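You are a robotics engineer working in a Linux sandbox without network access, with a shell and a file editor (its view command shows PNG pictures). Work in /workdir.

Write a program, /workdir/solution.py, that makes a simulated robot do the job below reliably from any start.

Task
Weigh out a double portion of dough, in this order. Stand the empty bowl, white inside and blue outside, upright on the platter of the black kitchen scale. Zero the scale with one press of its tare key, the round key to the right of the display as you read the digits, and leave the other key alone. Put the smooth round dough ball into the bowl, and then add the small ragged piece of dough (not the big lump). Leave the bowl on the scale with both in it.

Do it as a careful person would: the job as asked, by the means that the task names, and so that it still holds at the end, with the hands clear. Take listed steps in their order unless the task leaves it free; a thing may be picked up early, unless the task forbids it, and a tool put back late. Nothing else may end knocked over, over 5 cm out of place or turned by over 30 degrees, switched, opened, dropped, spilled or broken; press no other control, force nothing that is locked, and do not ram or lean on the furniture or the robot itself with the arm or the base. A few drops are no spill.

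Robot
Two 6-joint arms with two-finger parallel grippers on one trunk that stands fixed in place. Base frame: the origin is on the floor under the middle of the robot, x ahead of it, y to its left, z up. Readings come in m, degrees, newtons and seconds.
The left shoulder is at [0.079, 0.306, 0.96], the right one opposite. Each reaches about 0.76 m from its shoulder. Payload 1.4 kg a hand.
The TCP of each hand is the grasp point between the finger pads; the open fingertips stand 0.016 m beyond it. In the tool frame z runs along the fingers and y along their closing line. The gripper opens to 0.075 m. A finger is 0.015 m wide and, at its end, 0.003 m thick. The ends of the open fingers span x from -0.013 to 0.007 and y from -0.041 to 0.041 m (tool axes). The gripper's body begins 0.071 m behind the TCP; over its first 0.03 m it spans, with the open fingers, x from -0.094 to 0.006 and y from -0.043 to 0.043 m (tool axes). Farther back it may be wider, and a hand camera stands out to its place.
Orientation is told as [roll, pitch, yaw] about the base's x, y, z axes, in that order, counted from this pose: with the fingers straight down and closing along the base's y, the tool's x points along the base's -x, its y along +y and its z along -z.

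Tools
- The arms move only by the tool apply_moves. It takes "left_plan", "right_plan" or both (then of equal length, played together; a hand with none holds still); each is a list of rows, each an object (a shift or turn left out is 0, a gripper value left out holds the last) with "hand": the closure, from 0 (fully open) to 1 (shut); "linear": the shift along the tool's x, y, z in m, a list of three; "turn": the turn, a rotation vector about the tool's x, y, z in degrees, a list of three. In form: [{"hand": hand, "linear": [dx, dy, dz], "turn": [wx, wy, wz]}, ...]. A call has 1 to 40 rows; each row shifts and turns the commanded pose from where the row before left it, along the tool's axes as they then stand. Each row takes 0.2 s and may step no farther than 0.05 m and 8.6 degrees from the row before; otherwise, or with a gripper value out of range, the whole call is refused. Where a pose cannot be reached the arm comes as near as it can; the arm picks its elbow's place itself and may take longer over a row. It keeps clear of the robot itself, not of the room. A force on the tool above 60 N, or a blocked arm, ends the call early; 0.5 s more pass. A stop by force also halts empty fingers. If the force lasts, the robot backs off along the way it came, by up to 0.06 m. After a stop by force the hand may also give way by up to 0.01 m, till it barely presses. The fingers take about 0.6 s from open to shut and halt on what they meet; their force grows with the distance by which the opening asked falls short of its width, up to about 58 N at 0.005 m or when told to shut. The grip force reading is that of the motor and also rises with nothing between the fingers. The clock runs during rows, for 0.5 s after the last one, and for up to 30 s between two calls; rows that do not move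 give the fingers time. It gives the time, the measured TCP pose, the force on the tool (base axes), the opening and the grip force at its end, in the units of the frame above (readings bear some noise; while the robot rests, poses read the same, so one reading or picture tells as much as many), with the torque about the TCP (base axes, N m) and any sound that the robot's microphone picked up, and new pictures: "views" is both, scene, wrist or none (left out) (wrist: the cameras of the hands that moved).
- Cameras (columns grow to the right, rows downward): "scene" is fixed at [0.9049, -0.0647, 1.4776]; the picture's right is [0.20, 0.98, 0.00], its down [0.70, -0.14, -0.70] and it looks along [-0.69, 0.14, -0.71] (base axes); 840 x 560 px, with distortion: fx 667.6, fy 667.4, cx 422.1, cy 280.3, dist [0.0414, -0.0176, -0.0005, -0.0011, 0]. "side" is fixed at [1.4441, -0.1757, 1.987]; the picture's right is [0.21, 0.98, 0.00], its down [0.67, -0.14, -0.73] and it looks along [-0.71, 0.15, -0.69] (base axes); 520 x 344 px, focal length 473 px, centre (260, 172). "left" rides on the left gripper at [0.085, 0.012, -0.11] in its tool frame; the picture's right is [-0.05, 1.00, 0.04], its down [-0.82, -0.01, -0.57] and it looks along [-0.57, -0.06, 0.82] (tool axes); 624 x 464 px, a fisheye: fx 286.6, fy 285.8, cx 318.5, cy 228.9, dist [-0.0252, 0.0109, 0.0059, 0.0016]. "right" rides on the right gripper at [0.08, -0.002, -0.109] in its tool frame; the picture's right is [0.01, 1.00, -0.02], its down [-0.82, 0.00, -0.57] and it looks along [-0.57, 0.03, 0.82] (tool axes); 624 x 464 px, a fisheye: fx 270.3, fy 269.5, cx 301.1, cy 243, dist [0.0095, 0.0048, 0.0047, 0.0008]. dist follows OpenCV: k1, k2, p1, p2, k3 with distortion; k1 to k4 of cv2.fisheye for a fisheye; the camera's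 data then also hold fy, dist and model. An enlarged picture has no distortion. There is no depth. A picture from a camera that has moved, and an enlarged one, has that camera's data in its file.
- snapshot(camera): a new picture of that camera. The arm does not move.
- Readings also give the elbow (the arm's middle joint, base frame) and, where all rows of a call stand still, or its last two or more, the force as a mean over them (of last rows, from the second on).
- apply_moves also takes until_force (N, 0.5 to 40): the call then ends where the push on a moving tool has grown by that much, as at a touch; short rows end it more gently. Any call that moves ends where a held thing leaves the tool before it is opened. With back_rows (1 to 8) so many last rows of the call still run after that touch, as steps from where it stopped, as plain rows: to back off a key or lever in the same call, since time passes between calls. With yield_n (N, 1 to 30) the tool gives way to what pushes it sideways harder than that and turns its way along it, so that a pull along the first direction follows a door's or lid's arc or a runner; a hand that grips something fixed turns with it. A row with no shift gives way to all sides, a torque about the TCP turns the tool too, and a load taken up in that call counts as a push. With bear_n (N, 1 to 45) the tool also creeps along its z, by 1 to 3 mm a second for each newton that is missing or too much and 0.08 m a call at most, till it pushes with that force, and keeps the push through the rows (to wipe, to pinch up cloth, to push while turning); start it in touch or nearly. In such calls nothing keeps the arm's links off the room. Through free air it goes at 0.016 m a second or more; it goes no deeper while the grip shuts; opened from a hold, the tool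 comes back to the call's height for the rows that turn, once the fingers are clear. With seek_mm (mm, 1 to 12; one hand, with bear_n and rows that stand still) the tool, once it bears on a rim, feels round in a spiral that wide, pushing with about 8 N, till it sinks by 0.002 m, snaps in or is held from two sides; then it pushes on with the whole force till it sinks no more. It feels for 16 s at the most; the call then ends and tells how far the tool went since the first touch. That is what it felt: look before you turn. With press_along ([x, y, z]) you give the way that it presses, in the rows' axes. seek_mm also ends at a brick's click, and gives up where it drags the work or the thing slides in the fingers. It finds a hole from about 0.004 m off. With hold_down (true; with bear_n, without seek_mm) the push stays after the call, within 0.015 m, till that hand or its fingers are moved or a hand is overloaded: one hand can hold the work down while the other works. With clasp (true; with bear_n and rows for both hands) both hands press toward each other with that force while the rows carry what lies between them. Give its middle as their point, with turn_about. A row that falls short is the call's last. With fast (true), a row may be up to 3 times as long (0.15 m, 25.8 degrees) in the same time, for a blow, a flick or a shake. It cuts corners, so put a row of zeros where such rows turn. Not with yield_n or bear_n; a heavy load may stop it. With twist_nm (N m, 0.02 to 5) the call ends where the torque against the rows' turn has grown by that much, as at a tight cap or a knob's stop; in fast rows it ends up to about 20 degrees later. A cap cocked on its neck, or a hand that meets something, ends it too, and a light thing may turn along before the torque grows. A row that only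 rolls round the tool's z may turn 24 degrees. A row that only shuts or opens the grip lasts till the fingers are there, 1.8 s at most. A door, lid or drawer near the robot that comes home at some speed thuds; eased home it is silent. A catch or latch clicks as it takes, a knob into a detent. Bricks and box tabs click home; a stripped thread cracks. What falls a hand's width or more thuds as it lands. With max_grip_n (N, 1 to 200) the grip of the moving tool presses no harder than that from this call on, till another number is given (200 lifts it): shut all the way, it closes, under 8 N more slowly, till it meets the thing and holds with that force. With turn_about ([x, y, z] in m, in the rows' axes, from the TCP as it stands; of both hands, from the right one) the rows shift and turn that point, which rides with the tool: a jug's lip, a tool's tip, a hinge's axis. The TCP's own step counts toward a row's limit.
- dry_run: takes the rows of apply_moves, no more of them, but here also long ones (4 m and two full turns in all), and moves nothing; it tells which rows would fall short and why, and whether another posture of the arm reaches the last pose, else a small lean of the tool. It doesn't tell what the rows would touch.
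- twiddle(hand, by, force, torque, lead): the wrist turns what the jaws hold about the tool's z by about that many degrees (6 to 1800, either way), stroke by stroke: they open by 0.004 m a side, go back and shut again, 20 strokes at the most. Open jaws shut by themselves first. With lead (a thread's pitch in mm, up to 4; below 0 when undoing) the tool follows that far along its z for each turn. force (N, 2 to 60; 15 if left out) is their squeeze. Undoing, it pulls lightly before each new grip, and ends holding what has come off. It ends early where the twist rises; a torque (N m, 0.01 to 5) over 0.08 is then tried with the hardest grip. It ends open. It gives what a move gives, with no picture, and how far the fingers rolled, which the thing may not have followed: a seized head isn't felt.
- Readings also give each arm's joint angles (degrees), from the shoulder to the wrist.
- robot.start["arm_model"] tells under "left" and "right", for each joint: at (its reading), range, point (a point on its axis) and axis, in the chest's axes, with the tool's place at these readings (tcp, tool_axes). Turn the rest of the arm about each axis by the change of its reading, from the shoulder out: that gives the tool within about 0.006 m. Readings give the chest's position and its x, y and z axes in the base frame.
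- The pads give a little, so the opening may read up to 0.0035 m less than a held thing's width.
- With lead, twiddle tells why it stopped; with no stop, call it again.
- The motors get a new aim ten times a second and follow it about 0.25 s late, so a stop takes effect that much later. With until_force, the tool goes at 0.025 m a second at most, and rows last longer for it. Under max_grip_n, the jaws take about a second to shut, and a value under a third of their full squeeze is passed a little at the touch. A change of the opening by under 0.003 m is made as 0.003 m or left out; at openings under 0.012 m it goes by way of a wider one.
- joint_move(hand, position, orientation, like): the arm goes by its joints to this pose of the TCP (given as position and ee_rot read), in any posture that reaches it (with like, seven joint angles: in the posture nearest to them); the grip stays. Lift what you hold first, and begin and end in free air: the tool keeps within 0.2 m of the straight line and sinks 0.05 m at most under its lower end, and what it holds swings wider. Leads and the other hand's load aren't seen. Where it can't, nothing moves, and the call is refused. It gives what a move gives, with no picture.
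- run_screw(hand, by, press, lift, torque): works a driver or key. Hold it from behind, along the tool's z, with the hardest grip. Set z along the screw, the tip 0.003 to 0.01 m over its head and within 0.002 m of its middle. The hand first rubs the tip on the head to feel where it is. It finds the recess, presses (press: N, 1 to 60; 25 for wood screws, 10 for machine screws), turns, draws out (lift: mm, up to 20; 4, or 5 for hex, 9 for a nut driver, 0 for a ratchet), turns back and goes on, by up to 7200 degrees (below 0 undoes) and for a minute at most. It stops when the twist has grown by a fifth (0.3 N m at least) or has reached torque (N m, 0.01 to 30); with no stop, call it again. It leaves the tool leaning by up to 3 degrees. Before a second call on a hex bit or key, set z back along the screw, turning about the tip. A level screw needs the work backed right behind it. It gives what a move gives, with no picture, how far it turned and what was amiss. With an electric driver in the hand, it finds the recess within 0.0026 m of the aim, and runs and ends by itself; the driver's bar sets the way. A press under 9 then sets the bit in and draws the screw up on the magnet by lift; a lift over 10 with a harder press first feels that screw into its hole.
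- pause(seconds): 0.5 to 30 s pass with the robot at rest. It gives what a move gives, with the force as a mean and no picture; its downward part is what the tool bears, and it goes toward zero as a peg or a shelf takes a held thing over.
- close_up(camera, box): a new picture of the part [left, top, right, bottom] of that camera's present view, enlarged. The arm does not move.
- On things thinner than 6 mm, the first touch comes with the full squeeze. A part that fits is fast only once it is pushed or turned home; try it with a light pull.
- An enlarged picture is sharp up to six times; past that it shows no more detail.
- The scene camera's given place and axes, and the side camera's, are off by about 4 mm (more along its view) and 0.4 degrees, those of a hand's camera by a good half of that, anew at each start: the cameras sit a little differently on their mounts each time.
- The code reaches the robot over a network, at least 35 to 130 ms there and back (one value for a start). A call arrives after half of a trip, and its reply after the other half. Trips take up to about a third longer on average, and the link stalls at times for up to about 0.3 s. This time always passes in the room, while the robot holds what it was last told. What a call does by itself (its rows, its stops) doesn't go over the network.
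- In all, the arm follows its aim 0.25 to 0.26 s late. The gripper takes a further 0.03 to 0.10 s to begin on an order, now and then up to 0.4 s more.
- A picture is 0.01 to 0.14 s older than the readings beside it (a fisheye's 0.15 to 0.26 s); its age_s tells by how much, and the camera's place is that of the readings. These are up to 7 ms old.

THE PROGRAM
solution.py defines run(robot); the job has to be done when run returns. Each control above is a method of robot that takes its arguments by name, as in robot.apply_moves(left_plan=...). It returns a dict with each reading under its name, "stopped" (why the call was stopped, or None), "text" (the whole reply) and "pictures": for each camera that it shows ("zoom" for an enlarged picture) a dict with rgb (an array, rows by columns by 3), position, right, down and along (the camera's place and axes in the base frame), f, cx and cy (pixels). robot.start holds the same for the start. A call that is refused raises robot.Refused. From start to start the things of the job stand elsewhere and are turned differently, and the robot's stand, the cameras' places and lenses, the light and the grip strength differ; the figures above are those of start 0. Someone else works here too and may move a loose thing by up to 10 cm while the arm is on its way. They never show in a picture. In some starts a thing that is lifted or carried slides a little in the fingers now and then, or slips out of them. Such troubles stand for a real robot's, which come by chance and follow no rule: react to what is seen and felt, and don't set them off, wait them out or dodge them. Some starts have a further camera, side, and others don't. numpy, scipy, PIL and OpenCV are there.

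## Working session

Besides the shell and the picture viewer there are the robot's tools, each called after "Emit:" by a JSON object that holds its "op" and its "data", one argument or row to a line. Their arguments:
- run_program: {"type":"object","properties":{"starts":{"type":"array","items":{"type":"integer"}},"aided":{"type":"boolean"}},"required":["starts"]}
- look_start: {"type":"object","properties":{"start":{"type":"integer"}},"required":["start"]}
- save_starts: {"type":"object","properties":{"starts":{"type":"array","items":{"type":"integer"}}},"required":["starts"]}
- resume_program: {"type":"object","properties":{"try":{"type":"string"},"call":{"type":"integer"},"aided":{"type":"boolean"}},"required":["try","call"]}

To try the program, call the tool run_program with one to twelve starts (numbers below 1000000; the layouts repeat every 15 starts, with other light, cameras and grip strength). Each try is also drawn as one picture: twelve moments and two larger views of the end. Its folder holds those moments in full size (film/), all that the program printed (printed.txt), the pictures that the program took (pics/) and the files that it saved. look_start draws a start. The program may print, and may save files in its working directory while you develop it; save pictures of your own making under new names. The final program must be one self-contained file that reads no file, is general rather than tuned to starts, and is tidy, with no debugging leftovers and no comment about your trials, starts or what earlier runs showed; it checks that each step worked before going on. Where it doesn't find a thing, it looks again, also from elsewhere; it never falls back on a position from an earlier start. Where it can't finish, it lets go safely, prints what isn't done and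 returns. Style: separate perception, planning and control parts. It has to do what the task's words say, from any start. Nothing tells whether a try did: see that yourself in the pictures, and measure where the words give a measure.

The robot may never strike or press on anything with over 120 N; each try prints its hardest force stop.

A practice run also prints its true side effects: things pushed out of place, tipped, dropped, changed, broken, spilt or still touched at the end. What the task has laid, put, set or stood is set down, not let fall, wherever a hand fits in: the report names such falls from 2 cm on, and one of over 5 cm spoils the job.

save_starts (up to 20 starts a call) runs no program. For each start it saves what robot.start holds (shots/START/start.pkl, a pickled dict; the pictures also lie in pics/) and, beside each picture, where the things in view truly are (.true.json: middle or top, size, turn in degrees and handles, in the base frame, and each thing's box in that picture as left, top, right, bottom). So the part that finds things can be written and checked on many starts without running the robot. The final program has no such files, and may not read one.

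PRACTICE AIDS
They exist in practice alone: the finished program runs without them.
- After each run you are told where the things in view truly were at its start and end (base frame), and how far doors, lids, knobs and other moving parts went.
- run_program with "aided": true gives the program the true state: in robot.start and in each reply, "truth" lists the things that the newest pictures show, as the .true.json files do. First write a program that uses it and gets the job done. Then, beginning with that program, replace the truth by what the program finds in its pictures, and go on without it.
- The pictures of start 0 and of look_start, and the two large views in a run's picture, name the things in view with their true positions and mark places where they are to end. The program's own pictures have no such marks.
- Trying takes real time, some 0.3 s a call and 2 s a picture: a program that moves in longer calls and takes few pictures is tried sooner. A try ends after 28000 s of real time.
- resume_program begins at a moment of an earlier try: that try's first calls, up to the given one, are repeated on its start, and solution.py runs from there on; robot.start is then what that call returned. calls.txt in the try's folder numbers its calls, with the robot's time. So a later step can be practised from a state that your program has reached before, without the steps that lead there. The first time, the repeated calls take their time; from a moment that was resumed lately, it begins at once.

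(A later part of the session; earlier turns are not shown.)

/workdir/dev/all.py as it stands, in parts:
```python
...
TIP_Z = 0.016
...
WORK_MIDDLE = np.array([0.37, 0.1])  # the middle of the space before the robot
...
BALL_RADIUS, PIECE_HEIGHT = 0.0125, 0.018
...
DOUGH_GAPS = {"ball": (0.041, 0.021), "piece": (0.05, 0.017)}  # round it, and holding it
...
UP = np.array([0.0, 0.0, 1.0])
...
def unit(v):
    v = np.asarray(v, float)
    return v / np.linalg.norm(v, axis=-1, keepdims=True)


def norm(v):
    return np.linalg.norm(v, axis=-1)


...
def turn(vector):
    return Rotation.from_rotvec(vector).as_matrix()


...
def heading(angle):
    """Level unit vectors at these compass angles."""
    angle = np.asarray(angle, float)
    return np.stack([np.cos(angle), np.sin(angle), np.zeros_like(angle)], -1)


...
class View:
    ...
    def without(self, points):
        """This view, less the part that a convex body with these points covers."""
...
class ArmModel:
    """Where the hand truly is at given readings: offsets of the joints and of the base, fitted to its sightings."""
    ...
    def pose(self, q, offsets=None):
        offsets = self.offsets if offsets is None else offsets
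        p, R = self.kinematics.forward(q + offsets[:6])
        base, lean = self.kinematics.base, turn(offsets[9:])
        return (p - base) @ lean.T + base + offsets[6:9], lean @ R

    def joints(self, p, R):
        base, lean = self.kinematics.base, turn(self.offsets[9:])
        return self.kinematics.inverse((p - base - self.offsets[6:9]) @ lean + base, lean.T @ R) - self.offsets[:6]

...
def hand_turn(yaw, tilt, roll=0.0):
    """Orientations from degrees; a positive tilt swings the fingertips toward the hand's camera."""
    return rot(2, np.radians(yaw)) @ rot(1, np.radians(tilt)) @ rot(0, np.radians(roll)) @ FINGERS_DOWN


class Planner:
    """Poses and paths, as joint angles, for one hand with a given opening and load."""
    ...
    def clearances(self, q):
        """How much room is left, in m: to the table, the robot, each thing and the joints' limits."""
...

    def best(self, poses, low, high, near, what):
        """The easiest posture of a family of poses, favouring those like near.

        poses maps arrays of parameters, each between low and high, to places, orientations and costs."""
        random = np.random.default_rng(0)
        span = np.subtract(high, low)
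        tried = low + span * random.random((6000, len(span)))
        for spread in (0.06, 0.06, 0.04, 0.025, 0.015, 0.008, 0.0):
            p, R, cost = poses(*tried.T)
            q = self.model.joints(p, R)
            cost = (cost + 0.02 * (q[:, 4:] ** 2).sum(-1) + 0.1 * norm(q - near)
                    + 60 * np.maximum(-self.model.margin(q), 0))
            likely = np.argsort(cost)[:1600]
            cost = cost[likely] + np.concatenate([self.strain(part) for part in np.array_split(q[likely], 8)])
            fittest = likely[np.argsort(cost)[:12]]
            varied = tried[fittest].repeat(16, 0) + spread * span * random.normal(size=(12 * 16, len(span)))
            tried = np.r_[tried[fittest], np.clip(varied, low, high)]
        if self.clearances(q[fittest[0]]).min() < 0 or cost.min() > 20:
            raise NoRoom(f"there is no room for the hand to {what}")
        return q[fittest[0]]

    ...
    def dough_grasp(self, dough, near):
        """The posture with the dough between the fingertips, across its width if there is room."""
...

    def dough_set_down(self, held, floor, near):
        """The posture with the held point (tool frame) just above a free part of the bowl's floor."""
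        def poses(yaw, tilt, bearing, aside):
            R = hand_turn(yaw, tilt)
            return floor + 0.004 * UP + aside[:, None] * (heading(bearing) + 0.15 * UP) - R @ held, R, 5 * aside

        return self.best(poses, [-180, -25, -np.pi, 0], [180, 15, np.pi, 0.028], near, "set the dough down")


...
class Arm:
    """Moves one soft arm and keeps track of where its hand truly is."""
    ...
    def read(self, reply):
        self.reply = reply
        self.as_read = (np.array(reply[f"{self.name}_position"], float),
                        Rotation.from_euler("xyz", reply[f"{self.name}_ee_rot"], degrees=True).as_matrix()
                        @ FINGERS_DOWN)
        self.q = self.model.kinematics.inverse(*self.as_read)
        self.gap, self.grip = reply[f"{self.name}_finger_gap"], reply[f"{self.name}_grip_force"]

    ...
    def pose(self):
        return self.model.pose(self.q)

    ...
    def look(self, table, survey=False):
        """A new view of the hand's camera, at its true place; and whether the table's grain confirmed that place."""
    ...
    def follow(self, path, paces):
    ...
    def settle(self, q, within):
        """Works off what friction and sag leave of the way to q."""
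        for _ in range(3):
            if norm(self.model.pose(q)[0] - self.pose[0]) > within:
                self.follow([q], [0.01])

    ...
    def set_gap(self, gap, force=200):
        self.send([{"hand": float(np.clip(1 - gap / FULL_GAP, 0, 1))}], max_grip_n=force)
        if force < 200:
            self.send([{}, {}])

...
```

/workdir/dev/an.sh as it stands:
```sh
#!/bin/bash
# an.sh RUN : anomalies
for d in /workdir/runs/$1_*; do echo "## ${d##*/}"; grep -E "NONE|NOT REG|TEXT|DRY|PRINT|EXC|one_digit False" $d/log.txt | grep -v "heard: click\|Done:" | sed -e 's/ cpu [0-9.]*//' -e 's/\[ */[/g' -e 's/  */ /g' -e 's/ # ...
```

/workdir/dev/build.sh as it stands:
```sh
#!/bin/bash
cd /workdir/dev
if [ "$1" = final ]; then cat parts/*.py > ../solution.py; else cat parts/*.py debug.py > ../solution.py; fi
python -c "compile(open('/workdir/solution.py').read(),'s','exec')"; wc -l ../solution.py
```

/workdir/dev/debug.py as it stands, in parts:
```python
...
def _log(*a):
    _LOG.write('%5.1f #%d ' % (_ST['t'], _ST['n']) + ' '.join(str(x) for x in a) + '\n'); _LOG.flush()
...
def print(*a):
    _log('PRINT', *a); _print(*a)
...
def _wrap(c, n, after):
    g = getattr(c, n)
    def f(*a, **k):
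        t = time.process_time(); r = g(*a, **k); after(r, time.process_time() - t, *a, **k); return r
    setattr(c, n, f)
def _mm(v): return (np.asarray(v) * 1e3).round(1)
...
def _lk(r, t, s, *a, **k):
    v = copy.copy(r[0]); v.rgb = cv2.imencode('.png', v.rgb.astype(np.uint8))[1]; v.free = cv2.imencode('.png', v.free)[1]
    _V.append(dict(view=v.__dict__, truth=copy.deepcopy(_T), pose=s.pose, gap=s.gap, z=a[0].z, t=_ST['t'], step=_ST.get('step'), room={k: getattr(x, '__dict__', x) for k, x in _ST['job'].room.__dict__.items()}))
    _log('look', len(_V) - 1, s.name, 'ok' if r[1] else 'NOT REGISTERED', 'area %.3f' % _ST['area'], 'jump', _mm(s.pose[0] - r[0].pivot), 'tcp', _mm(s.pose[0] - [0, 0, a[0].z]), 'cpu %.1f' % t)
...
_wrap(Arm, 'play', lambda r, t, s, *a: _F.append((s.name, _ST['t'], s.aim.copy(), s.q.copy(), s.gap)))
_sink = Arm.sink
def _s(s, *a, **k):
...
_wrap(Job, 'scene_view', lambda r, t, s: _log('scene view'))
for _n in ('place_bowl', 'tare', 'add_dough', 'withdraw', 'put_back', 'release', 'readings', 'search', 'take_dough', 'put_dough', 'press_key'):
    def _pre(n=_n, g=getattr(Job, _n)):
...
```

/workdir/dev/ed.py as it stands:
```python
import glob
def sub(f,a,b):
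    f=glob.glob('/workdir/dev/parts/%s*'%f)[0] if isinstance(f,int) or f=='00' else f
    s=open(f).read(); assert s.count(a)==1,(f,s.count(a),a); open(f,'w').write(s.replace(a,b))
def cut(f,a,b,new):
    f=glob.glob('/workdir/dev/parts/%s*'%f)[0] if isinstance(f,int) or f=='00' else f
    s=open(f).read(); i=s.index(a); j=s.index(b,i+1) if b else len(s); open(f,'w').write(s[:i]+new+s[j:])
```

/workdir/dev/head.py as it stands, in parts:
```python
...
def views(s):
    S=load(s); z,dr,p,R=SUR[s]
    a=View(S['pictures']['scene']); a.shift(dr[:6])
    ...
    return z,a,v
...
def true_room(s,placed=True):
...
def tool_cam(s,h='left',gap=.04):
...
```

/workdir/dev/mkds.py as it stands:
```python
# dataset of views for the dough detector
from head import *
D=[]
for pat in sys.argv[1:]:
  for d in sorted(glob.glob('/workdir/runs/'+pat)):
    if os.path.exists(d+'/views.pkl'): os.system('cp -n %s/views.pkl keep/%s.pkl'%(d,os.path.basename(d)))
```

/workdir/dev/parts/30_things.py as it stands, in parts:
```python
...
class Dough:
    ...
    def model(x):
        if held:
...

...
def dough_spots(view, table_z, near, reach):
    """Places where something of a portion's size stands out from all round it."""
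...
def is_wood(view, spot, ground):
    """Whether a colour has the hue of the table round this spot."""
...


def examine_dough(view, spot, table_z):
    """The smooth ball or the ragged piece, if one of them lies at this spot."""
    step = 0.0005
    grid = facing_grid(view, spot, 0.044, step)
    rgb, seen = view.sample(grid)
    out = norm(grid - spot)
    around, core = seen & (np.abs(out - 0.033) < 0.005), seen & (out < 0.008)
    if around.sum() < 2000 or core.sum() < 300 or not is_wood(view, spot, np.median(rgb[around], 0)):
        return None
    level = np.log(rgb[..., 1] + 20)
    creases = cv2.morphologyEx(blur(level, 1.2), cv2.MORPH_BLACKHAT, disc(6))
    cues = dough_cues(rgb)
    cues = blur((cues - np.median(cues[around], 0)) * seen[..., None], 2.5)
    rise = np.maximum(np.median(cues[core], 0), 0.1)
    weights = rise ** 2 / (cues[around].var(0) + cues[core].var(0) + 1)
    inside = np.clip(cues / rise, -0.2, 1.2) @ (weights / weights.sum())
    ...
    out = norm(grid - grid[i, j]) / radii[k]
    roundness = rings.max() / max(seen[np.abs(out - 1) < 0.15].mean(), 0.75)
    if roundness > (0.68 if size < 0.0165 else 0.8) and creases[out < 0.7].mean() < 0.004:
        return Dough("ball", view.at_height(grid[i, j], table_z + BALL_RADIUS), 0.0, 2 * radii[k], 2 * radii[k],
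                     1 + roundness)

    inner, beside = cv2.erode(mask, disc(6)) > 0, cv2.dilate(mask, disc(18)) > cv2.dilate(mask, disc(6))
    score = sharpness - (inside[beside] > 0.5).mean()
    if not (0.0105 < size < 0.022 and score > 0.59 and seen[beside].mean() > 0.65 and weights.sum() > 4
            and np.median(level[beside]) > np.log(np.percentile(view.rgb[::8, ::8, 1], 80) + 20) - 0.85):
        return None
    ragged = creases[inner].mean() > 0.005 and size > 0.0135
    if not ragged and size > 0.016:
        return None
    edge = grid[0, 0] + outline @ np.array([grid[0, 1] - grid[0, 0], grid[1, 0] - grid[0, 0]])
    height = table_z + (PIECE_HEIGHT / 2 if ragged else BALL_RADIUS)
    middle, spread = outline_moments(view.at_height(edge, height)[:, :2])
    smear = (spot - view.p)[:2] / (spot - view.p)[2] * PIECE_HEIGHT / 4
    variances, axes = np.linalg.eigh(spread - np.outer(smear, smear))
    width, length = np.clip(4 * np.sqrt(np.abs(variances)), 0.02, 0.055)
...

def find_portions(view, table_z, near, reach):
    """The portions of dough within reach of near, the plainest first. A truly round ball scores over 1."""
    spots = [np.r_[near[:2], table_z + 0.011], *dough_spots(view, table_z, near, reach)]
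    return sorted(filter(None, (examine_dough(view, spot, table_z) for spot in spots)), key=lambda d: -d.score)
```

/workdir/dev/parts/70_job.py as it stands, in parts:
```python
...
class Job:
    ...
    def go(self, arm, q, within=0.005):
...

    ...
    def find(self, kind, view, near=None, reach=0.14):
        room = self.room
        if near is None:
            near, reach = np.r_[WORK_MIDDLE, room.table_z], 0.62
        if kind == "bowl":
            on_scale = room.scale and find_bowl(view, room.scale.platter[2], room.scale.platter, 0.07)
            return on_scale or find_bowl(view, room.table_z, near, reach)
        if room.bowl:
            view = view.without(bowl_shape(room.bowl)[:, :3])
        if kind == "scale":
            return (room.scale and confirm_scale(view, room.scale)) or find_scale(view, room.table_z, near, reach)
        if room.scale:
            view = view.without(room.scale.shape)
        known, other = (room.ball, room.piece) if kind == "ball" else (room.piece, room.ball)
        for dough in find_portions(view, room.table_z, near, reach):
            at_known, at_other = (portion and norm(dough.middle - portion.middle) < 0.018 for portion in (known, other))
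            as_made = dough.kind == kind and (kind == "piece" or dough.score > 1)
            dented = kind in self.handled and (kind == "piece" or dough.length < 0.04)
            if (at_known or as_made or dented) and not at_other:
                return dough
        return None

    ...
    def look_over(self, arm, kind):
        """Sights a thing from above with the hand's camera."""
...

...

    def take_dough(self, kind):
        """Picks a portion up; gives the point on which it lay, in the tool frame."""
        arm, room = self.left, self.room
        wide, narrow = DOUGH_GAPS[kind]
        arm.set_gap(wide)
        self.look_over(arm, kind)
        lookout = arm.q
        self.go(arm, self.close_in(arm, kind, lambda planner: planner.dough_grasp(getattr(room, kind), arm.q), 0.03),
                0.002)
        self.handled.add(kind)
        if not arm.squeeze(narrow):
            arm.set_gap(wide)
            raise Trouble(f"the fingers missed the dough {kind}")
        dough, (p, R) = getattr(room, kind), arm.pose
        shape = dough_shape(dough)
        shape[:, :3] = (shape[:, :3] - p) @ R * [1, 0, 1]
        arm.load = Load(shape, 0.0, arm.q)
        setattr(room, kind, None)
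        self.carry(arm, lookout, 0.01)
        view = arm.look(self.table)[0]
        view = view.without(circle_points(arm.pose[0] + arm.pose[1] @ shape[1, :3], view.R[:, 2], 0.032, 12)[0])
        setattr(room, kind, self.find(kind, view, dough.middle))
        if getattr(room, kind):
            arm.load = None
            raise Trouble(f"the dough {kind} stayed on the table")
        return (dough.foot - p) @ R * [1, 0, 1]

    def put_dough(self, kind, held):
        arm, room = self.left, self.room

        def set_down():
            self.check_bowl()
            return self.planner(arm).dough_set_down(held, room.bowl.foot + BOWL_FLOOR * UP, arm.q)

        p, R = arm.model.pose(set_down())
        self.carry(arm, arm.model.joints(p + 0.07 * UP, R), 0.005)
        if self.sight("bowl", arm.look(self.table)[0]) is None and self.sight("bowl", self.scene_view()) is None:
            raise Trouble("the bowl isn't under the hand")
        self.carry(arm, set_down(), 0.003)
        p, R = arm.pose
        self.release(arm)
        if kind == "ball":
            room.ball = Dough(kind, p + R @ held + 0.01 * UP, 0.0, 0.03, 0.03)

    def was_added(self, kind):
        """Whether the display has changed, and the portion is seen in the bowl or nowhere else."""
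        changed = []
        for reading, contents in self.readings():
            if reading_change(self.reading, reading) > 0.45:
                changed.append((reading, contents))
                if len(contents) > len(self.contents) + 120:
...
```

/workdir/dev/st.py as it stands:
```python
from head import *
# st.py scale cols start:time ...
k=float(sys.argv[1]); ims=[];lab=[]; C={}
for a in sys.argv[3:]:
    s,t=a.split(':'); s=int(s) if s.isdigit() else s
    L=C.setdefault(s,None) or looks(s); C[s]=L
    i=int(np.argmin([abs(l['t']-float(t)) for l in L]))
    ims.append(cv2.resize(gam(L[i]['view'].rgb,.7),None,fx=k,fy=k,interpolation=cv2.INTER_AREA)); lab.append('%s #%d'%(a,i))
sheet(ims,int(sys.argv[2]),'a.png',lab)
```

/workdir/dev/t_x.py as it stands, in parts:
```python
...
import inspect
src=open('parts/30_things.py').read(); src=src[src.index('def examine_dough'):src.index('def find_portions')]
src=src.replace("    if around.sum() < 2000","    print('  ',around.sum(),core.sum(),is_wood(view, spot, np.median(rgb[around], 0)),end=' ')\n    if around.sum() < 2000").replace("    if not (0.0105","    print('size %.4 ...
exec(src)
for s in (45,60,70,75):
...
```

Emit:
{"op": "run_program", "data": {
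  "starts": [14,29,44,27,42,33,26,19],
  "aided": true
}}

```text
start 14: the program ran to its end; ended at 196 s after 143 calls; force stops 0; side effects: none; picture: runs/023_start14/film.png
truly, at the start (base frame, m): cereal bowl middle [0.435, -0.041, 0.747], turned -70.0 degrees; scale platter top [0.33, 0.13, 0.74], turned -154.0 degrees; tare key middle [0.243, 0.203, 0.734], slid to -0.0 (shut 0.0, open 0.002); dough ball middle [0.136, 0.281, 0.725]; torn dough piece middle [0.215, 0.342, 0.72]; power key middle [0.328, 0.244, 0.734], slid to -0.0 (shut 0.0, open 0.002); dough lump middle [0.39, 0.561, 0.739]; kitchen scale middle [0.317, 0.157, 0.727], turned -154.0 degrees; dough tray middle [0.416, 0.542, 0.721], turned 130.0 degrees
truly, at the end (base frame, m): cereal bowl middle [0.334, 0.127, 0.774], turned -26.0 degrees; scale platter top [0.33, 0.13, 0.74], turned -154.0 degrees; tare key middle [0.243, 0.203, 0.734], slid to -0.0 (shut 0.0, open 0.002); dough ball middle [0.343, 0.13, 0.761]; torn dough piece middle [0.325, 0.103, 0.758]; power key middle [0.327, 0.244, 0.734], slid to -0.0 (shut 0.0, open 0.002); dough lump middle [0.39, 0.561, 0.739]; kitchen scale middle [0.317, 0.157, 0.727], turned -154.0 degrees; dough tray middle [0.416, 0.542, 0.721], turned 130.0 degrees
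truly, parts that move: tare key slides from 0 (shut) to 2 (open) mm: -0 at the start, -0 to 1.5 on the way, -0 at the end; power key slides from 0 (shut) to 2 (open) mm: -0 at the start, -0 to -0 on the way, -0 at the end
Done: the bowl stands on the zeroed scale with both portions of dough in it.

start 29: the program ran to its end; ended at 149 s after 131 calls; force stops 0; side effects: none; picture: runs/023_start29/film.png
truly, at the start (base frame, m): cereal bowl middle [0.435, -0.041, 0.747], turned -70.0 degrees; scale platter top [0.33, 0.13, 0.74], turned -154.0 degrees; tare key middle [0.243, 0.203, 0.734], slid to -0.0 (shut 0.0, open 0.002); dough ball middle [0.136, 0.281, 0.725]; torn dough piece middle [0.215, 0.342, 0.72]; power key middle [0.328, 0.244, 0.734], slid to -0.0 (shut 0.0, open 0.002); kitchen scale middle [0.317, 0.157, 0.727], turned -154.0 degrees; dough lump middle [0.39, 0.561, 0.739]; dough tray middle [0.416, 0.542, 0.721], turned 130.0 degrees
truly, at the end (base frame, m): cereal bowl middle [0.33, 0.131, 0.774], turned -84.0 degrees; scale platter top [0.33, 0.13, 0.74], turned -154.0 degrees; tare key middle [0.243, 0.203, 0.734], slid to -0.0 (shut 0.0, open 0.002); dough ball middle [0.136, 0.281, 0.725]; torn dough piece middle [0.215, 0.342, 0.72]; power key middle [0.328, 0.244, 0.734], slid to -0.0 (shut 0.0, open 0.002); kitchen scale middle [0.317, 0.157, 0.727], turned -154.0 degrees; dough lump middle [0.39, 0.561, 0.739]; dough tray middle [0.416, 0.542, 0.721], turned 130.0 degrees
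truly, parts that move: tare key slides from 0 (shut) to 2 (open) mm: -0 at the start, -0 to 1.5 on the way, -0 at the end; power key slides from 0 (shut) to 2 (open) mm: -0 at the start, -0 to -0 on the way, -0 at the end
Trouble: there is no room for the hand to take the dough ball.
Trouble: there is no room for the hand to take the dough ball.
Trouble: there is no room for the hand to take the dough ball.
Trouble: there is no room for the hand to take the dough ball.
Trouble: there is no room for the hand to take the dough ball.
Trouble: there is no room for the hand to take the dough ball.
Not done: putting the dough ball into the bowl; adding the ragged piece of dough.

start 44: the program ran to its end; ended at 153 s after 134 calls; force stops 0; side effects: none; picture: runs/023_start44/film.png
truly, at the start (base frame, m): cereal bowl middle [0.435, -0.041, 0.747], turned -70.0 degrees; scale platter top [0.33, 0.13, 0.74], turned -154.0 degrees; tare key middle [0.243, 0.203, 0.734], slid to -0.0 (shut 0.0, open 0.002); dough ball middle [0.136, 0.281, 0.725]; torn dough piece middle [0.215, 0.342, 0.72]; power key middle [0.328, 0.244, 0.734], slid to -0.0 (shut 0.0, open 0.002); kitchen scale middle [0.317, 0.157, 0.727], turned -154.0 degrees; dough lump middle [0.39, 0.561, 0.739]; dough tray middle [0.416, 0.542, 0.721], turned 130.0 degrees
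truly, at the end (base frame, m): cereal bowl middle [0.329, 0.131, 0.774], turned -84.0 degrees; scale platter top [0.33, 0.13, 0.74], turned -154.0 degrees; tare key middle [0.243, 0.203, 0.734], slid to -0.0 (shut 0.0, open 0.002); dough ball middle [0.136, 0.281, 0.725]; torn dough piece middle [0.215, 0.342, 0.72]; power key middle [0.327, 0.244, 0.734], slid to -0.0 (shut 0.0, open 0.002); kitchen scale middle [0.317, 0.157, 0.727], turned -154.0 degrees; dough lump middle [0.39, 0.561, 0.739]; dough tray middle [0.416, 0.542, 0.721], turned 130.0 degrees
truly, parts that move: tare key slides from 0 (shut) to 2 (open) mm: -0 at the start, -0 to 1.5 on the way, -0 at the end; power key slides from 0 (shut) to 2 (open) mm: -0 at the start, -0 to -0 on the way, -0 at the end
Trouble: there is no room for the hand to take the dough ball.
Trouble: there is no room for the hand to take the dough ball.
Trouble: there is no room for the hand to take the dough ball.
Trouble: there is no room for the hand to take the dough ball.
Trouble: there is no room for the hand to take the dough ball.
Trouble: there is no room for the hand to take the dough ball.
Not done: putting the dough ball into the bowl; adding the ragged piece of dough.

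start 27: the program ran to its end; ended at 206 s after 148 calls; force stops 0; side effects: none; picture: runs/023_start27/film.png
truly, at the start (base frame, m): cereal bowl middle [0.547, 0.019, 0.76], turned 168.0 degrees; scale platter top [0.37, 0.191, 0.754], turned -137.0 degrees; tare key middle [0.265, 0.234, 0.747], slid to -0.0 (shut 0.0, open 0.002); dough ball middle [0.147, 0.316, 0.738]; torn dough piece middle [0.217, 0.386, 0.734]; power key middle [0.334, 0.299, 0.747], slid to -0.0 (shut 0.0, open 0.002); kitchen scale middle [0.35, 0.213, 0.74], turned -137.0 degrees; dough lump middle [0.364, 0.625, 0.752]; dough tray middle [0.392, 0.61, 0.734], turned 138.0 degrees
truly, at the end (base frame, m): cereal bowl middle [0.373, 0.192, 0.788], turned -151.0 degrees; scale platter top [0.37, 0.191, 0.754], turned -137.0 degrees; tare key middle [0.265, 0.234, 0.747], slid to -0.0 (shut 0.0, open 0.002); dough ball middle [0.38, 0.193, 0.775]; torn dough piece middle [0.365, 0.166, 0.773]; power key middle [0.334, 0.298, 0.747], slid to -0.0 (shut 0.0, open 0.002); kitchen scale middle [0.35, 0.213, 0.74], turned -137.0 degrees; dough lump middle [0.364, 0.625, 0.752]; dough tray middle [0.392, 0.61, 0.734], turned 138.0 degrees
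truly, parts that move: tare key slides from 0 (shut) to 2 (open) mm: -0 at the start, -0 to 1.5 on the way, -0 at the end; power key slides from 0 (shut) to 2 (open) mm: -0 at the start, -0 to -0 on the way, -0 at the end
Done: the bowl stands on the zeroed scale with both portions of dough in it.

start 42: the program ran to its end; ended at 192 s after 153 calls; force stops 0; side effects: none; picture: runs/023_start42/film.png
truly, at the start (base frame, m): cereal bowl middle [0.547, 0.019, 0.76], turned 168.0 degrees; scale platter top [0.37, 0.191, 0.754], turned -137.0 degrees; tare key middle [0.265, 0.234, 0.747], slid to -0.0 (shut 0.0, open 0.002); dough ball middle [0.147, 0.316, 0.738]; torn dough piece middle [0.218, 0.386, 0.734]; power key middle [0.334, 0.299, 0.747], slid to -0.0 (shut 0.0, open 0.002); kitchen scale middle [0.35, 0.213, 0.74], turned -137.0 degrees; dough lump middle [0.364, 0.625, 0.752]; dough tray middle [0.392, 0.61, 0.734], turned 138.0 degrees
truly, at the end (base frame, m): cereal bowl middle [0.37, 0.192, 0.788], turned -150.0 degrees; scale platter top [0.369, 0.191, 0.754], turned -136.0 degrees; tare key middle [0.263, 0.233, 0.747], slid to -0.0 (shut 0.0, open 0.002); dough ball middle [0.386, 0.204, 0.775]; torn dough piece middle [0.364, 0.171, 0.772]; power key middle [0.331, 0.298, 0.747], slid to -0.0 (shut 0.0, open 0.002); kitchen scale middle [0.348, 0.213, 0.74], turned -136.0 degrees; dough lump middle [0.364, 0.625, 0.752]; dough tray middle [0.392, 0.61, 0.734], turned 138.0 degrees
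truly, parts that move: tare key slides from 0 (shut) to 2 (open) mm: -0 at the start, -0 to 1.5 on the way, -0 at the end; power key slides from 0 (shut) to 2 (open) mm: -0 at the start, -0 to -0 on the way, -0 at the end
Done: the bowl stands on the zeroed scale with both portions of dough in it.

start 33: the program ran to its end; ended at 196 s after 154 calls; force stops 0; side effects: none; picture: runs/023_start33/film.png
truly, at the start (base frame, m): cereal bowl middle [0.556, 0.033, 0.763], turned 46.0 degrees; scale platter top [0.351, 0.244, 0.757], turned -129.0 degrees; tare key middle [0.241, 0.273, 0.75], slid to -0.0 (shut 0.0, open 0.002); dough ball middle [0.142, 0.404, 0.741]; torn dough piece middle [0.222, 0.462, 0.737]; power key middle [0.301, 0.346, 0.75], slid to -0.0 (shut 0.0, open 0.002); kitchen scale middle [0.328, 0.263, 0.743], turned -129.0 degrees; dough lump middle [0.405, 0.675, 0.755]; dough tray middle [0.43, 0.656, 0.737], turned 129.0 degrees
truly, at the end (base frame, m): cereal bowl middle [0.352, 0.243, 0.791], turned 97.0 degrees; scale platter top [0.351, 0.244, 0.757], turned -129.0 degrees; tare key middle [0.241, 0.273, 0.75], slid to -0.0 (shut 0.0, open 0.002); dough ball middle [0.359, 0.245, 0.778]; torn dough piece middle [0.352, 0.22, 0.776]; power key middle [0.301, 0.346, 0.75], slid to -0.0 (shut 0.0, open 0.002); kitchen scale middle [0.328, 0.263, 0.743], turned -129.0 degrees; dough lump middle [0.405, 0.675, 0.755]; dough tray middle [0.43, 0.656, 0.737], turned 129.0 degrees
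truly, parts that move: tare key slides from 0 (shut) to 2 (open) mm: -0 at the start, -0 to 1.5 on the way, -0 at the end; power key slides from 0 (shut) to 2 (open) mm: -0 at the start, -0 to -0 on the way, -0 at the end
Done: the bowl stands on the zeroed scale with both portions of dough in it.

start 26: the program ran to its end; ended at 203 s after 154 calls; force stops 0; side effects: none; picture: runs/023_start26/film.png
truly, at the start (base frame, m): cereal bowl middle [0.488, -0.06, 0.759], turned 51.0 degrees; scale platter top [0.341, 0.231, 0.753], turned -144.0 degrees; tare key middle [0.243, 0.288, 0.746], slid to -0.0 (shut 0.0, open 0.002); dough ball middle [0.149, 0.39, 0.738]; torn dough piece middle [0.23, 0.448, 0.733]; power key middle [0.319, 0.343, 0.746], slid to -0.0 (shut 0.0, open 0.002); kitchen scale middle [0.324, 0.256, 0.739], turned -144.0 degrees
truly, at the end (base frame, m): cereal bowl middle [0.341, 0.232, 0.787], turned 110.0 degrees; scale platter top [0.341, 0.231, 0.753], turned -144.0 degrees; tare key middle [0.243, 0.288, 0.746], slid to -0.0 (shut 0.0, open 0.002); dough ball middle [0.351, 0.235, 0.773]; torn dough piece middle [0.324, 0.213, 0.771]; power key middle [0.319, 0.343, 0.746], slid to -0.0 (shut 0.0, open 0.002); kitchen scale middle [0.324, 0.256, 0.739], turned -144.0 degrees
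truly, parts that move: tare key slides from 0 (shut) to 2 (open) mm: -0 at the start, -0 to 1.5 on the way, -0 at the end; power key slides from 0 (shut) to 2 (open) mm: -0 at the start, -0 to -0 on the way, -0 at the end
Done: the bowl stands on the zeroed scale with both portions of dough in it.

start 19: the program ran to its end; ended at 207 s after 169 calls; force stops 0; side effects: none; picture: runs/023_start19/film.png
truly, at the start (base frame, m): cereal bowl middle [0.565, -0.116, 0.746], turned 129.0 degrees; scale platter top [0.442, 0.05, 0.74], turned -139.0 degrees; tare key middle [0.338, 0.097, 0.733], slid to -0.0 (shut 0.0, open 0.002); dough ball middle [0.221, 0.201, 0.725]; torn dough piece middle [0.297, 0.266, 0.72]; power key middle [0.409, 0.159, 0.733], slid to -0.0 (shut 0.0, open 0.002); kitchen scale middle [0.422, 0.073, 0.726], turned -139.0 degrees; dough lump middle [0.459, 0.495, 0.738]
truly, at the end (base frame, m): cereal bowl middle [0.447, 0.052, 0.774], turned -152.0 degrees; scale platter top [0.442, 0.05, 0.74], turned -139.0 degrees; tare key middle [0.338, 0.097, 0.733], slid to -0.0 (shut 0.0, open 0.002); dough ball middle [0.442, 0.051, 0.761]; torn dough piece middle [0.471, 0.047, 0.757]; power key middle [0.409, 0.159, 0.733], slid to -0.0 (shut 0.0, open 0.002); kitchen scale middle [0.422, 0.073, 0.726], turned -139.0 degrees; dough lump middle [0.459, 0.495, 0.738]
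truly, parts that move: tare key slides from 0 (shut) to 2 (open) mm: -0 at the start, -0 to 1.5 on the way, -0 at the end; power key slides from 0 (shut) to 2 (open) mm: -0 at the start, -0 to -0 on the way, -0 at the end
Done: the bowl stands on the zeroed scale with both portions of dough in it.
```

```bash
cd /workdir/dev && python mkds.py '023*'; ./an.sh 023 60; cat > t_r.py <<'E'
from head import *
from scipy.optimize import differential_evolution
cam=tool_cam(0)
def search(room,gap,target):
    m=ArmModel(1); pl=Planner(m,cam,room,np.array([.3,-.35,.96]),gap)
    def f(X):
        yaw,tilt,roll=X
        R=hand_turn(yaw,tilt,roll)
        tips=np.array([(x,y*(gap/2+.003),TIP_Z) for x in (-.005,.007) for y in (-1,1)])
        W=np.einsum('nij,kj->nki',R,tips); w=np.exp(-(W[...,2]-W[...,2].min(1,keepdims=True))/.003); tip=(W*w[...,None]).sum(1)/w.sum(1)[:,None]
        q=m.joints(target-tip,R); c=pl.clearances(q); c[:,-3]/=3; c[:,-3]+=.004
        return c,q
    r=differential_evolution(lambda X:-f(X)[0].min(-1),[(-180,180),(-60,80),(-100,100)],vectorized=True,updating='deferred',popsize=60,maxiter=40,seed=0,polish=False)
    c,q=f(r.x[:,None]); return r.x.round(),(c[0]*1e3).round().astype(int),np.degrees(q[0]).round()
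for s in (14,0):
    room=true_room(s); b=room.ball; room.ball=None
    for piece in (room.piece,None):
        room.piece=piece
        for gap in (0,.02):
            for th in ((-30,0) if s==14 else (0,35)):
                t=np.radians(th)
                print(s,'piece' if piece else 'none ',gap,th,*search(room,gap,b.middle+.0115*np.array([np.sin(t),0,np.cos(t)])))
E
python t_r.py
```

```text
## 023_start14
102.1 ball hand-|119.3 ball hand-|170.4 piece hand-|
## 023_start19
130.5 ball hand-|177.9 piece hand-|
## 023_start26
 22.0 look 2 left NOT REGISTERED area 0.004 jump [0. 0. 0.] | 34.4 look 3 left NOT REGISTERED area 0.005 jump [0. 0. 0.] | 99.9 ball hand-| 99.9 ball scene-|106.4 DRY left hand would fall short: row 1 (row 1: the arm |120.9 ball hand-|171.1 piece hand-|
## 023_start27
 34.4 look 3 left NOT REGISTERED area 0.009 jump [0. 0. 0.] | 72.2 look 7 left NOT REGISTERED area 0.008 jump [0. 0. 0.] |100.2 ball hand-|100.2 ball scene-|119.6 ball hand-|161.4 piece hand-|161.4 piece scene-|180.9 piece hand-|
## 023_start29
 94.6 PRINT Trouble: there is no room for the hand to take t|105.0 PRINT Trouble: there is no room for the hand to take t|115.0 PRINT Trouble: there is no room for the hand to take t|124.9 PRINT Trouble: there is no room for the hand to take t|134.6 PRINT Trouble: there is no room for the hand to take t|144.7 PRINT Trouble: there is no room for the hand to take t|148.9 PRINT Not done: putting the dough ball into the bowl; |
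## 023_start33
104.2 ball hand-|122.2 ball hand-|157.2 piece hand-|157.2 piece scene-|172.3 piece hand-|
## 023_start42
 69.0 look 7 left NOT REGISTERED area 0.008 jump [0. 0. 0.] | 99.2 ball hand-| 99.2 ball scene-|122.3 ball hand-|167.7 piece hand-|
## 023_start44
 94.0 PRINT Trouble: there is no room for the hand to take t|105.1 PRINT Trouble: there is no room for the hand to take t|116.0 PRINT Trouble: there is no room for the hand to take t|126.3 PRINT Trouble: there is no room for the hand to take t|136.8 PRINT Trouble: there is no room for the hand to take t|147.9 PRINT Trouble: there is no room for the hand to take t|152.8 PRINT Not done: putting the dough ball into the bowl; |
14 piece 0 -30 [-73. -20. -63.] [21 17 75 16 28 46 16 16 22 38] [  3.  56. 125.  63.  21. 102.]
14 piece 0 0 [85.  3. 59.] [23 21 79 20 31 18 18 18 27 69] [  4.  55. 124.  60.  -6. -83.]
14 piece 0.02 -30 [ -0.  43. -12.] [  9  11  16   9  38  64   9   9   9 107] [  3.  47. 133.  43.  10.   2.]
14 piece 0.02 0 [ -0.  43. -12.] [ 12  14  20  12  41  63  12  12  12 109] [  3.  47. 132.  44.  10.   2.]
14 none  0 -30 [-71. -21. -65.] [18 18 77 18 31 48 18 18 35] [  5.  57. 124.  64.  22. 103.]
14 none  0 0 [86.  5. 60.] [19 21 80 21 33 19 19 22 68] [  5.  56. 123.  60.  -6. -81.]
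14 none  0.02 -30 [ 8. 44. -5.] [ 10  10  15  10  43  71  10  10 107] [  4.  48. 133.  43.   8.  -3.]
14 none  0.02 0 [ -0.  43. -12.] [ 12  14  20  12  41  63  12  12 109] [  3.  47. 132.  44.  10.   2.]
0 piece 0 0 [90. -6. 69.] [-3 -3 56 28 46 12  7 -2 13 64] [ 20.  60. 126.  62. -21. -89.]
0 piece 0 35 [-78. -12. -69.] [-2 -2 60 -2 15 44 20 -2 12 42] [ 10.  60. 126.  64.   6. 100.]
0 piece 0.02 0 [ 6. 53.  8.] [ -6  -6  12  -6  20  48   5  -5  -6 105] [  9.  54. 133.  46. -10.   2.]
0 piece 0.02 35 [-15.  48. -19.] [ -3  -4  27  -4   7  60  21  -3  -3 103] [ 13.  51. 134.  45.  -1.  18.]
0 none  0 0 [90. -6. 69.] [-3 -3 56 29 46 12 -2 13 64] [ 20.  60. 126.  62. -21. -89.]
0 none  0 35 [-78. -11. -69.] [-2 -2 60 -2 15 44 -2 12 43] [ 10.  60. 126.  64.   6. 100.]
0 none  0.02 0 [ 6. 53.  7.] [ -6  -6  12  -6  20  48  -5  -6 105] [  9.  54. 133.  46. -10.   2.]
0 none  0.02 35 [-15.  48. -19.] [ -3  -4  27  -4   7  59  -3  -3 103] [ 13.  51. 134.  46.  -1.  18.]
```

```bash
cd /workdir/dev && cat > t_x2.py <<'E'
from head import *
src=open('parts/30_things.py').read(); src=src[src.index('def examine_dough'):src.index('def find_portions')]
src=src.replace("    if around.sum() < 2000","    print('  ',around.sum(),core.sum(),is_wood(view, spot, np.median(rgb[around], 0)),end=' ')\n    if around.sum() < 2000").replace("    if not (0.0105","    print('size %.4f score %.2f sharp %.2f seen %.2f w %.1f round %.2f cr %.4f'%(size,score,sharpness,seen[beside].mean(),weights.sum(),roundness,creases[out < 0.7].mean()),end='')\n    if not (0.0105")
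exec(src)
for s in (0,15,30,45,60,75):
    z,a,v=views(s); r=true_room(s,False); a=a.without(r.scale.shape); print(s,'z',round(z,4))
    for k in (r.ball,r.piece):
        sp=dough_spots(a,z,np.r_[WORK_MIDDLE,z],.62); d=[norm(np.cross(x-k.middle,unit(x-a.p))) for x in sp]; print(k.kind,min(d).round(3),np.argmin(d),end=''); e=examine_dough(a,sp[np.argmin(d)] if min(d)<.02 else k.middle,z); print(' ->',e and (e.kind,(e.middle-k.middle).round(3)))
E
python t_x2.py; python st.py 0.5 4 26:22 26:34.4 27:72.2 42:69
```

```text
0 z 0.7176
ball 0.011 3   4615 731 True size 0.0168 score 0.25 sharp 0.42 seen 0.60 w 5.3 round 0.50 cr 0.0042 -> None
piece 0.006 0   8278 795 True size 0.0164 score 0.81 sharp 0.81 seen 1.00 w 31.1 round 0.73 cr 0.0182 -> ('piece', array([ 0.005, -0.007, -0.002]))
15 z 0.722
ball 0.005 1   5133 797 True  -> ('ball', array([ 0.01 , -0.005,  0.002]))
piece 0.004 0   8280 795 True size 0.0158 score 0.83 sharp 0.83 seen 1.00 w 39.4 round 0.79 cr 0.0307 -> ('piece', array([ 0.004, -0.008,  0.002]))
30 z 0.719
ball 0.002 4   5540 795 True size 0.0118 score 0.78 sharp 0.78 seen 0.99 w 5.1 round 0.67 cr 0.0015 -> None
piece 0.006 0   8278 793 True size 0.0154 score 0.78 sharp 0.78 seen 1.00 w 11.3 round 0.63 cr 0.0345 -> ('piece', array([ 0.001, -0.008, -0.001]))
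45 z 0.7209
ball 0.045 4   6864 793 True  -> ('ball', array([ 0.005, -0.008,  0.001]))
piece 0.003 1   6908 795 True size 0.0131 score 0.69 sharp 0.69 seen 1.00 w 6.4 round 0.61 cr 0.0275 -> ('ball', array([ 0.004, -0.009,  0.004]))
60 z 0.7208
ball 0.006 6   6260 795 True size 0.0179 score 0.44 sharp 0.51 seen 0.66 w 4.1 round 0.61 cr 0.0026 -> None
piece 0.001 0   5992 793 True size 0.0133 score 0.69 sharp 0.69 seen 0.79 w 26.4 round 0.54 cr 0.0391 -> ('ball', array([ 0.01 , -0.014,  0.004]))
75 z 0.7174
ball 0.051 0   8278 797 True  -> ('ball', array([-0.004, -0.005, -0.003]))
piece 0.007 0   8282 797 True size 0.0146 score 0.75 sharp 0.78 seen 1.00 w 8.2 round 0.68 cr 0.0429 -> ('piece', array([-0.009, -0.004, -0.003]))
```

View /workdir/view/a.png

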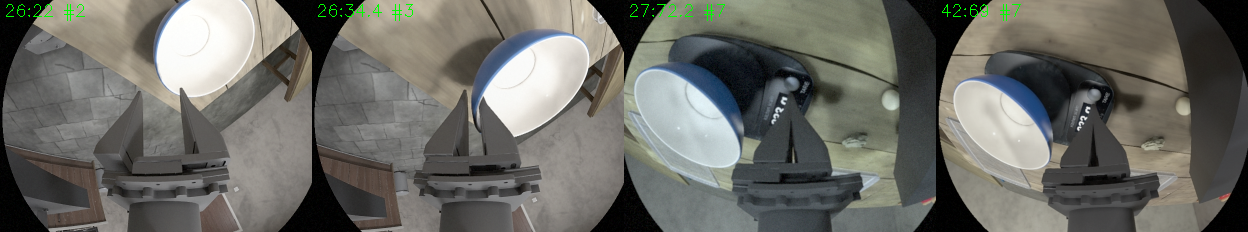

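```bash
cd /workdir/dev && cat > e5.py <<'E'
from ed import *
sub(30,'> 0.005 and size > 0.0135','> 0.005 and size > (0.0135 if view.fisheye else 0.012)')
cut(70,'            as_made = dough.kind','    def search(','''            if kind == "ball":
                fits = dough.score > 1 or (dough.length < 0.04 and (at_known or kind in self.handled))
            else:
                fits = dough.kind == kind or (kind in self.handled and not at_known)
            if fits and not at_other:
                return dough
        return None

''')
sub(50,'''    def best(self, poses, low, high, near, what):
        """The easiest posture of a family of poses, favouring those like near.
''','''    def best(self, poses, low, high, near, what, slack=0.0):
        """The easiest posture of a family of poses, favouring those like near.
''')
sub(50,'if self.clearances(q[fittest[0]]).min() < 0 or','if self.clearances(q[fittest[0]]).min() < -slack or')
sub(50,'''    def dough_set_down(''','''    def ball_touch(self, ball, way, near):
        """The posture with the fingertips on the ball, from which it can be rolled the given way."""
        tips = np.array([(x, side * (self.gap / 2 + 0.003), TIP_Z) for x in (-0.005, 0.007) for side in (-1, 1)])

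        def poses(yaw, tilt, roll, short):
            R = hand_turn(yaw, tilt, roll)
            corners = tips @ np.swapaxes(R, 1, 2)
            share = np.exp(-corners[..., 2:] / 0.003)
            lowest = (corners * share).sum(1) / share.sum(1)
            touch = (BALL_RADIUS - 0.002) * (np.sin(short)[:, None] * way + np.cos(np.maximum(short, 0))[:, None] * UP)
            return ball.middle + touch - lowest, R, 1.5 * short + 0.5 * R[:, 2, 1] ** 2

        return self.best(poses, [-180, -20, -70, -0.5], [180, 58, 70, 0.8], near, "roll the dough ball", 0.005)

    def dough_set_down(''')
sub(70,'''    def take_dough(self, kind):''','''    def roll_ball(self, lower):
        """Lays the fingertips on a ball that lies too tight to be grasped, and rolls it toward open space."""
        arm, room = self.left, self.room
        ball, room.ball = room.ball, None
        try:
            arm.set_gap(0.008)
            planner = self.planner(arm)
            way = heading(0.0)
            p, R = arm.model.pose(planner.ball_touch(ball, way, arm.q))
            self.go(arm, arm.model.joints(p + 0.025 * way + 0.012 * UP, R), 0.003)
            arm.look(self.table)
            p, R = arm.model.pose(planner.ball_touch(ball, way, arm.q))
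            self.go(arm, arm.model.joints(p + 0.02 * way + 0.008 * UP, R), 0.003)
            self.handled.add("ball")
            dip = turn(0.06 * np.cross(way, UP))
            for back, up, lean in ((0, 0.006, R), (0, -lower, R), (0.012, -lower - 0.002, dip @ R),
                                   (0.035, -lower - 0.004, dip @ R), (0.035, 0.012, R)):
                q = arm.model.joints(p + back * way + up * UP, lean)
                arm.follow([q], [0.004])
                arm.settle(q, 0.002)
        finally:
            room.ball = ball

    def free_ball(self):
        arm = self.left
        lower = 0.0
        for _ in range(8):
            with contextlib.suppress(NoRoom):
                return self.planner(arm).dough_grasp(self.room.ball, arm.q)
            before = self.room.ball.middle
            self.roll_ball(lower)
            arm.set_gap(DOUGH_GAPS["ball"][0])
            self.look_over(arm, "ball")
            lower += 0.0015 * (norm(self.room.ball.middle - before) < 0.004)

    def take_dough(self, kind):''')
sub(70,'''        lookout = arm.q
''','''        if kind == "ball":
            self.free_ball()
        lookout = arm.q
''')
sub('debug.py',"'put_dough', 'press_key')","'put_dough', 'press_key', 'roll_ball', 'look_over')")
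sub('debug.py',"_sink = Arm.sink","""def _fo(r, t, s, path, *a):
    if _ST.get('step') == 'roll_ball':
        p, R = s.pose; _log('  at tip', _mm(p + R @ [-.005, 0, TIP_Z] - [0, 0, _ST['job'].table.z]), 'miss', _mm(p - s.model.pose(path[-1])[0]), 'F', s.reply[s.name + '_force'], 'ball', _T.get('dough ball', {}).get('centre'))
_wrap(Arm, 'follow', _fo)
_sink = Arm.sink""")
sub('debug.py',"pose=s.pose, gap","pose=s.pose, q=s.q, offsets=s.model.offsets, cam=(s.camera.p, s.camera.R), gap")
E
python e5.py && ./build.sh
```

```text
1825 ../solution.py
```

Emit:
{"op": "run_program", "data": {
  "starts": [29,44,0,15],
  "aided": true
}}

```text
start 29: the program ran to its end; ended at 281 s after 245 calls; force stops 0; side effects: none; picture: runs/024_start29/film.png
truly, at the start (base frame, m): cereal bowl middle [0.435, -0.041, 0.747], turned -70.0 degrees; scale platter top [0.33, 0.13, 0.74], turned -154.0 degrees; tare key middle [0.243, 0.203, 0.734], slid to -0.0 (shut 0.0, open 0.002); dough ball middle [0.136, 0.281, 0.725]; torn dough piece middle [0.215, 0.342, 0.72]; power key middle [0.328, 0.244, 0.734], slid to -0.0 (shut 0.0, open 0.002); kitchen scale middle [0.317, 0.157, 0.727], turned -154.0 degrees; dough lump middle [0.39, 0.561, 0.739]; dough tray middle [0.416, 0.542, 0.721], turned 130.0 degrees
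truly, at the end (base frame, m): cereal bowl middle [0.346, 0.126, 0.774], turned -93.0 degrees; scale platter top [0.33, 0.13, 0.74], turned -154.0 degrees; tare key middle [0.243, 0.203, 0.734], slid to -0.0 (shut 0.0, open 0.002); dough ball middle [0.356, 0.133, 0.759]; torn dough piece middle [0.346, 0.104, 0.758]; power key middle [0.328, 0.244, 0.734], slid to -0.0 (shut 0.0, open 0.002); kitchen scale middle [0.317, 0.157, 0.727], turned -154.0 degrees; dough lump middle [0.39, 0.561, 0.739]; dough tray middle [0.416, 0.542, 0.721], turned 130.0 degrees
truly, parts that move: tare key slides from 0 (shut) to 2 (open) mm: -0 at the start, -0 to 1.5 on the way, -0 at the end; power key slides from 0 (shut) to 2 (open) mm: -0 at the start, -0 to -0 on the way, -0 at the end
Done: the bowl stands on the zeroed scale with both portions of dough in it.

start 44: the program ran to its end; ended at 639 s after 516 calls; force stops 0; side effects: none; picture: runs/024_start44/film.png
truly, at the start (base frame, m): cereal bowl middle [0.435, -0.041, 0.747], turned -70.0 degrees; scale platter top [0.33, 0.13, 0.74], turned -154.0 degrees; tare key middle [0.243, 0.203, 0.734], slid to -0.0 (shut 0.0, open 0.002); dough ball middle [0.136, 0.281, 0.725]; torn dough piece middle [0.215, 0.342, 0.72]; power key middle [0.328, 0.244, 0.734], slid to -0.0 (shut 0.0, open 0.002); kitchen scale middle [0.317, 0.157, 0.727], turned -154.0 degrees; dough lump middle [0.39, 0.561, 0.739]; dough tray middle [0.416, 0.542, 0.721], turned 130.0 degrees
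truly, at the end (base frame, m): cereal bowl middle [0.34, 0.123, 0.774], turned -82.0 degrees; scale platter top [0.331, 0.13, 0.74], turned -154.0 degrees; tare key middle [0.243, 0.202, 0.734], slid to -0.0 (shut 0.0, open 0.002); dough ball middle [0.346, 0.121, 0.761]; torn dough piece middle [0.215, 0.341, 0.722]; power key middle [0.327, 0.243, 0.734], slid to -0.0 (shut 0.0, open 0.002); kitchen scale middle [0.317, 0.157, 0.727], turned -154.0 degrees; dough lump middle [0.39, 0.561, 0.739]; dough tray middle [0.416, 0.542, 0.721], turned 130.0 degrees
truly, parts that move: tare key slides from 0 (shut) to 2 (open) mm: -0 at the start, -0 to 1.5 on the way, -0 at the end; power key slides from 0 (shut) to 2 (open) mm: -0 at the start, -0 to -0 on the way, -0 at the end; dial turns from 0 (shut) to 355 (open) degrees: 0 at the start, 0 to 0 on the way, 0 at the end
Trouble: there is no room for the hand to take the dough ball.
Trouble: the dough ball stayed on the table.
Trouble: there is no room for the hand to set the dough down.
Trouble: there is no room for the hand to set the dough down.
Trouble: there is no room for the hand to set the dough down.
Trouble: there is no room for the hand to set the dough down.
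Trouble: there is no room for the hand to set the dough down.
Trouble: the hand's camera doesn't see the piece.
Not done: adding the ragged piece of dough.

start 0: the program ran to its end; ended at 268 s after 190 calls; force stops 0; side effects: none; picture: runs/024_start0/film.png
truly, at the start (base frame, m): cereal bowl middle [0.435, -0.046, 0.754], turned 123.0 degrees; scale platter top [0.288, 0.179, 0.748], turned -136.0 degrees; tare key middle [0.183, 0.221, 0.741], slid to -0.0 (shut 0.0, open 0.002); dough ball middle [0.09, 0.335, 0.733]; torn dough piece middle [0.171, 0.392, 0.728]; power key middle [0.251, 0.286, 0.741], slid to -0.0 (shut 0.0, open 0.002); dough lump middle [0.356, 0.603, 0.746]; kitchen scale middle [0.268, 0.201, 0.734], turned -136.0 degrees; dough tray middle [0.382, 0.583, 0.729], turned 128.0 degrees
truly, at the end (base frame, m): cereal bowl middle [0.289, 0.177, 0.782], turned 166.0 degrees; scale platter top [0.288, 0.179, 0.748], turned -136.0 degrees; tare key middle [0.183, 0.221, 0.741], slid to -0.0 (shut 0.0, open 0.002); dough ball middle [0.09, 0.335, 0.733]; torn dough piece middle [0.171, 0.392, 0.728]; power key middle [0.251, 0.286, 0.741], slid to -0.0 (shut 0.0, open 0.002); dough lump middle [0.356, 0.603, 0.746]; kitchen scale middle [0.268, 0.201, 0.734], turned -136.0 degrees; dough tray middle [0.382, 0.583, 0.729], turned 128.0 degrees
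truly, parts that move: tare key slides from 0 (shut) to 2 (open) mm: -0 at the start, -0 to 0.8 on the way, -0 at the end; power key slides from 0 (shut) to 2 (open) mm: -0 at the start, -0 to -0 on the way, -0 at the end
Trouble: there is no room for the hand to press the key.
Trouble: there is no room for the hand to roll the dough ball.
Trouble: there is no room for the hand to roll the dough ball.
Trouble: the hand's camera doesn't see the ball.
Trouble: there is no room for the hand to roll the dough ball.
Trouble: there is no room for the hand to roll the dough ball.
Trouble: the hand's camera doesn't see the ball.
Not done: putting the dough ball into the bowl; adding the ragged piece of dough.

start 15: the program ran to its end; ended at 294 s after 182 calls; force stops 0; side effects: none; picture: runs/024_start15/film.png
truly, at the start (base frame, m): cereal bowl middle [0.435, -0.046, 0.754], turned 123.0 degrees; scale platter top [0.288, 0.179, 0.748], turned -136.0 degrees; tare key middle [0.183, 0.221, 0.741], slid to -0.0 (shut 0.0, open 0.002); dough ball middle [0.09, 0.335, 0.733]; torn dough piece middle [0.171, 0.392, 0.728]; power key middle [0.251, 0.286, 0.741], slid to -0.0 (shut 0.0, open 0.002); kitchen scale middle [0.268, 0.201, 0.734], turned -136.0 degrees; dough lump middle [0.356, 0.603, 0.746]; dough tray middle [0.382, 0.583, 0.729], turned 128.0 degrees
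truly, at the end (base frame, m): cereal bowl middle [0.293, 0.173, 0.782], turned -160.0 degrees; scale platter top [0.288, 0.179, 0.748], turned -136.0 degrees; dough ball middle [0.09, 0.335, 0.733]; torn dough piece middle [0.171, 0.392, 0.728]; power key middle [0.251, 0.286, 0.741], slid to -0.0 (shut 0.0, open 0.002); kitchen scale middle [0.268, 0.201, 0.734], turned -136.0 degrees; dough lump middle [0.356, 0.603, 0.746]; dough tray middle [0.382, 0.583, 0.729], turned 128.0 degrees
truly, parts that move: tare key slides from 0 (shut) to 2 (open) mm: -0 at the start, -0 to 1.5 on the way, -0 at the end; power key slides from 0 (shut) to 2 (open) mm: -0 at the start, -0 to -0 on the way, -0 at the end
Trouble: the hand's camera doesn't see the ball.
Trouble: the hand's camera doesn't see the ball.
Trouble: the hand's camera doesn't see the ball.
Trouble: the hand's camera doesn't see the ball.
Trouble: the hand's camera doesn't see the ball.
Trouble: the hand's camera doesn't see the ball.
Not done: putting the dough ball into the bowl; adding the ragged piece of dough.
```

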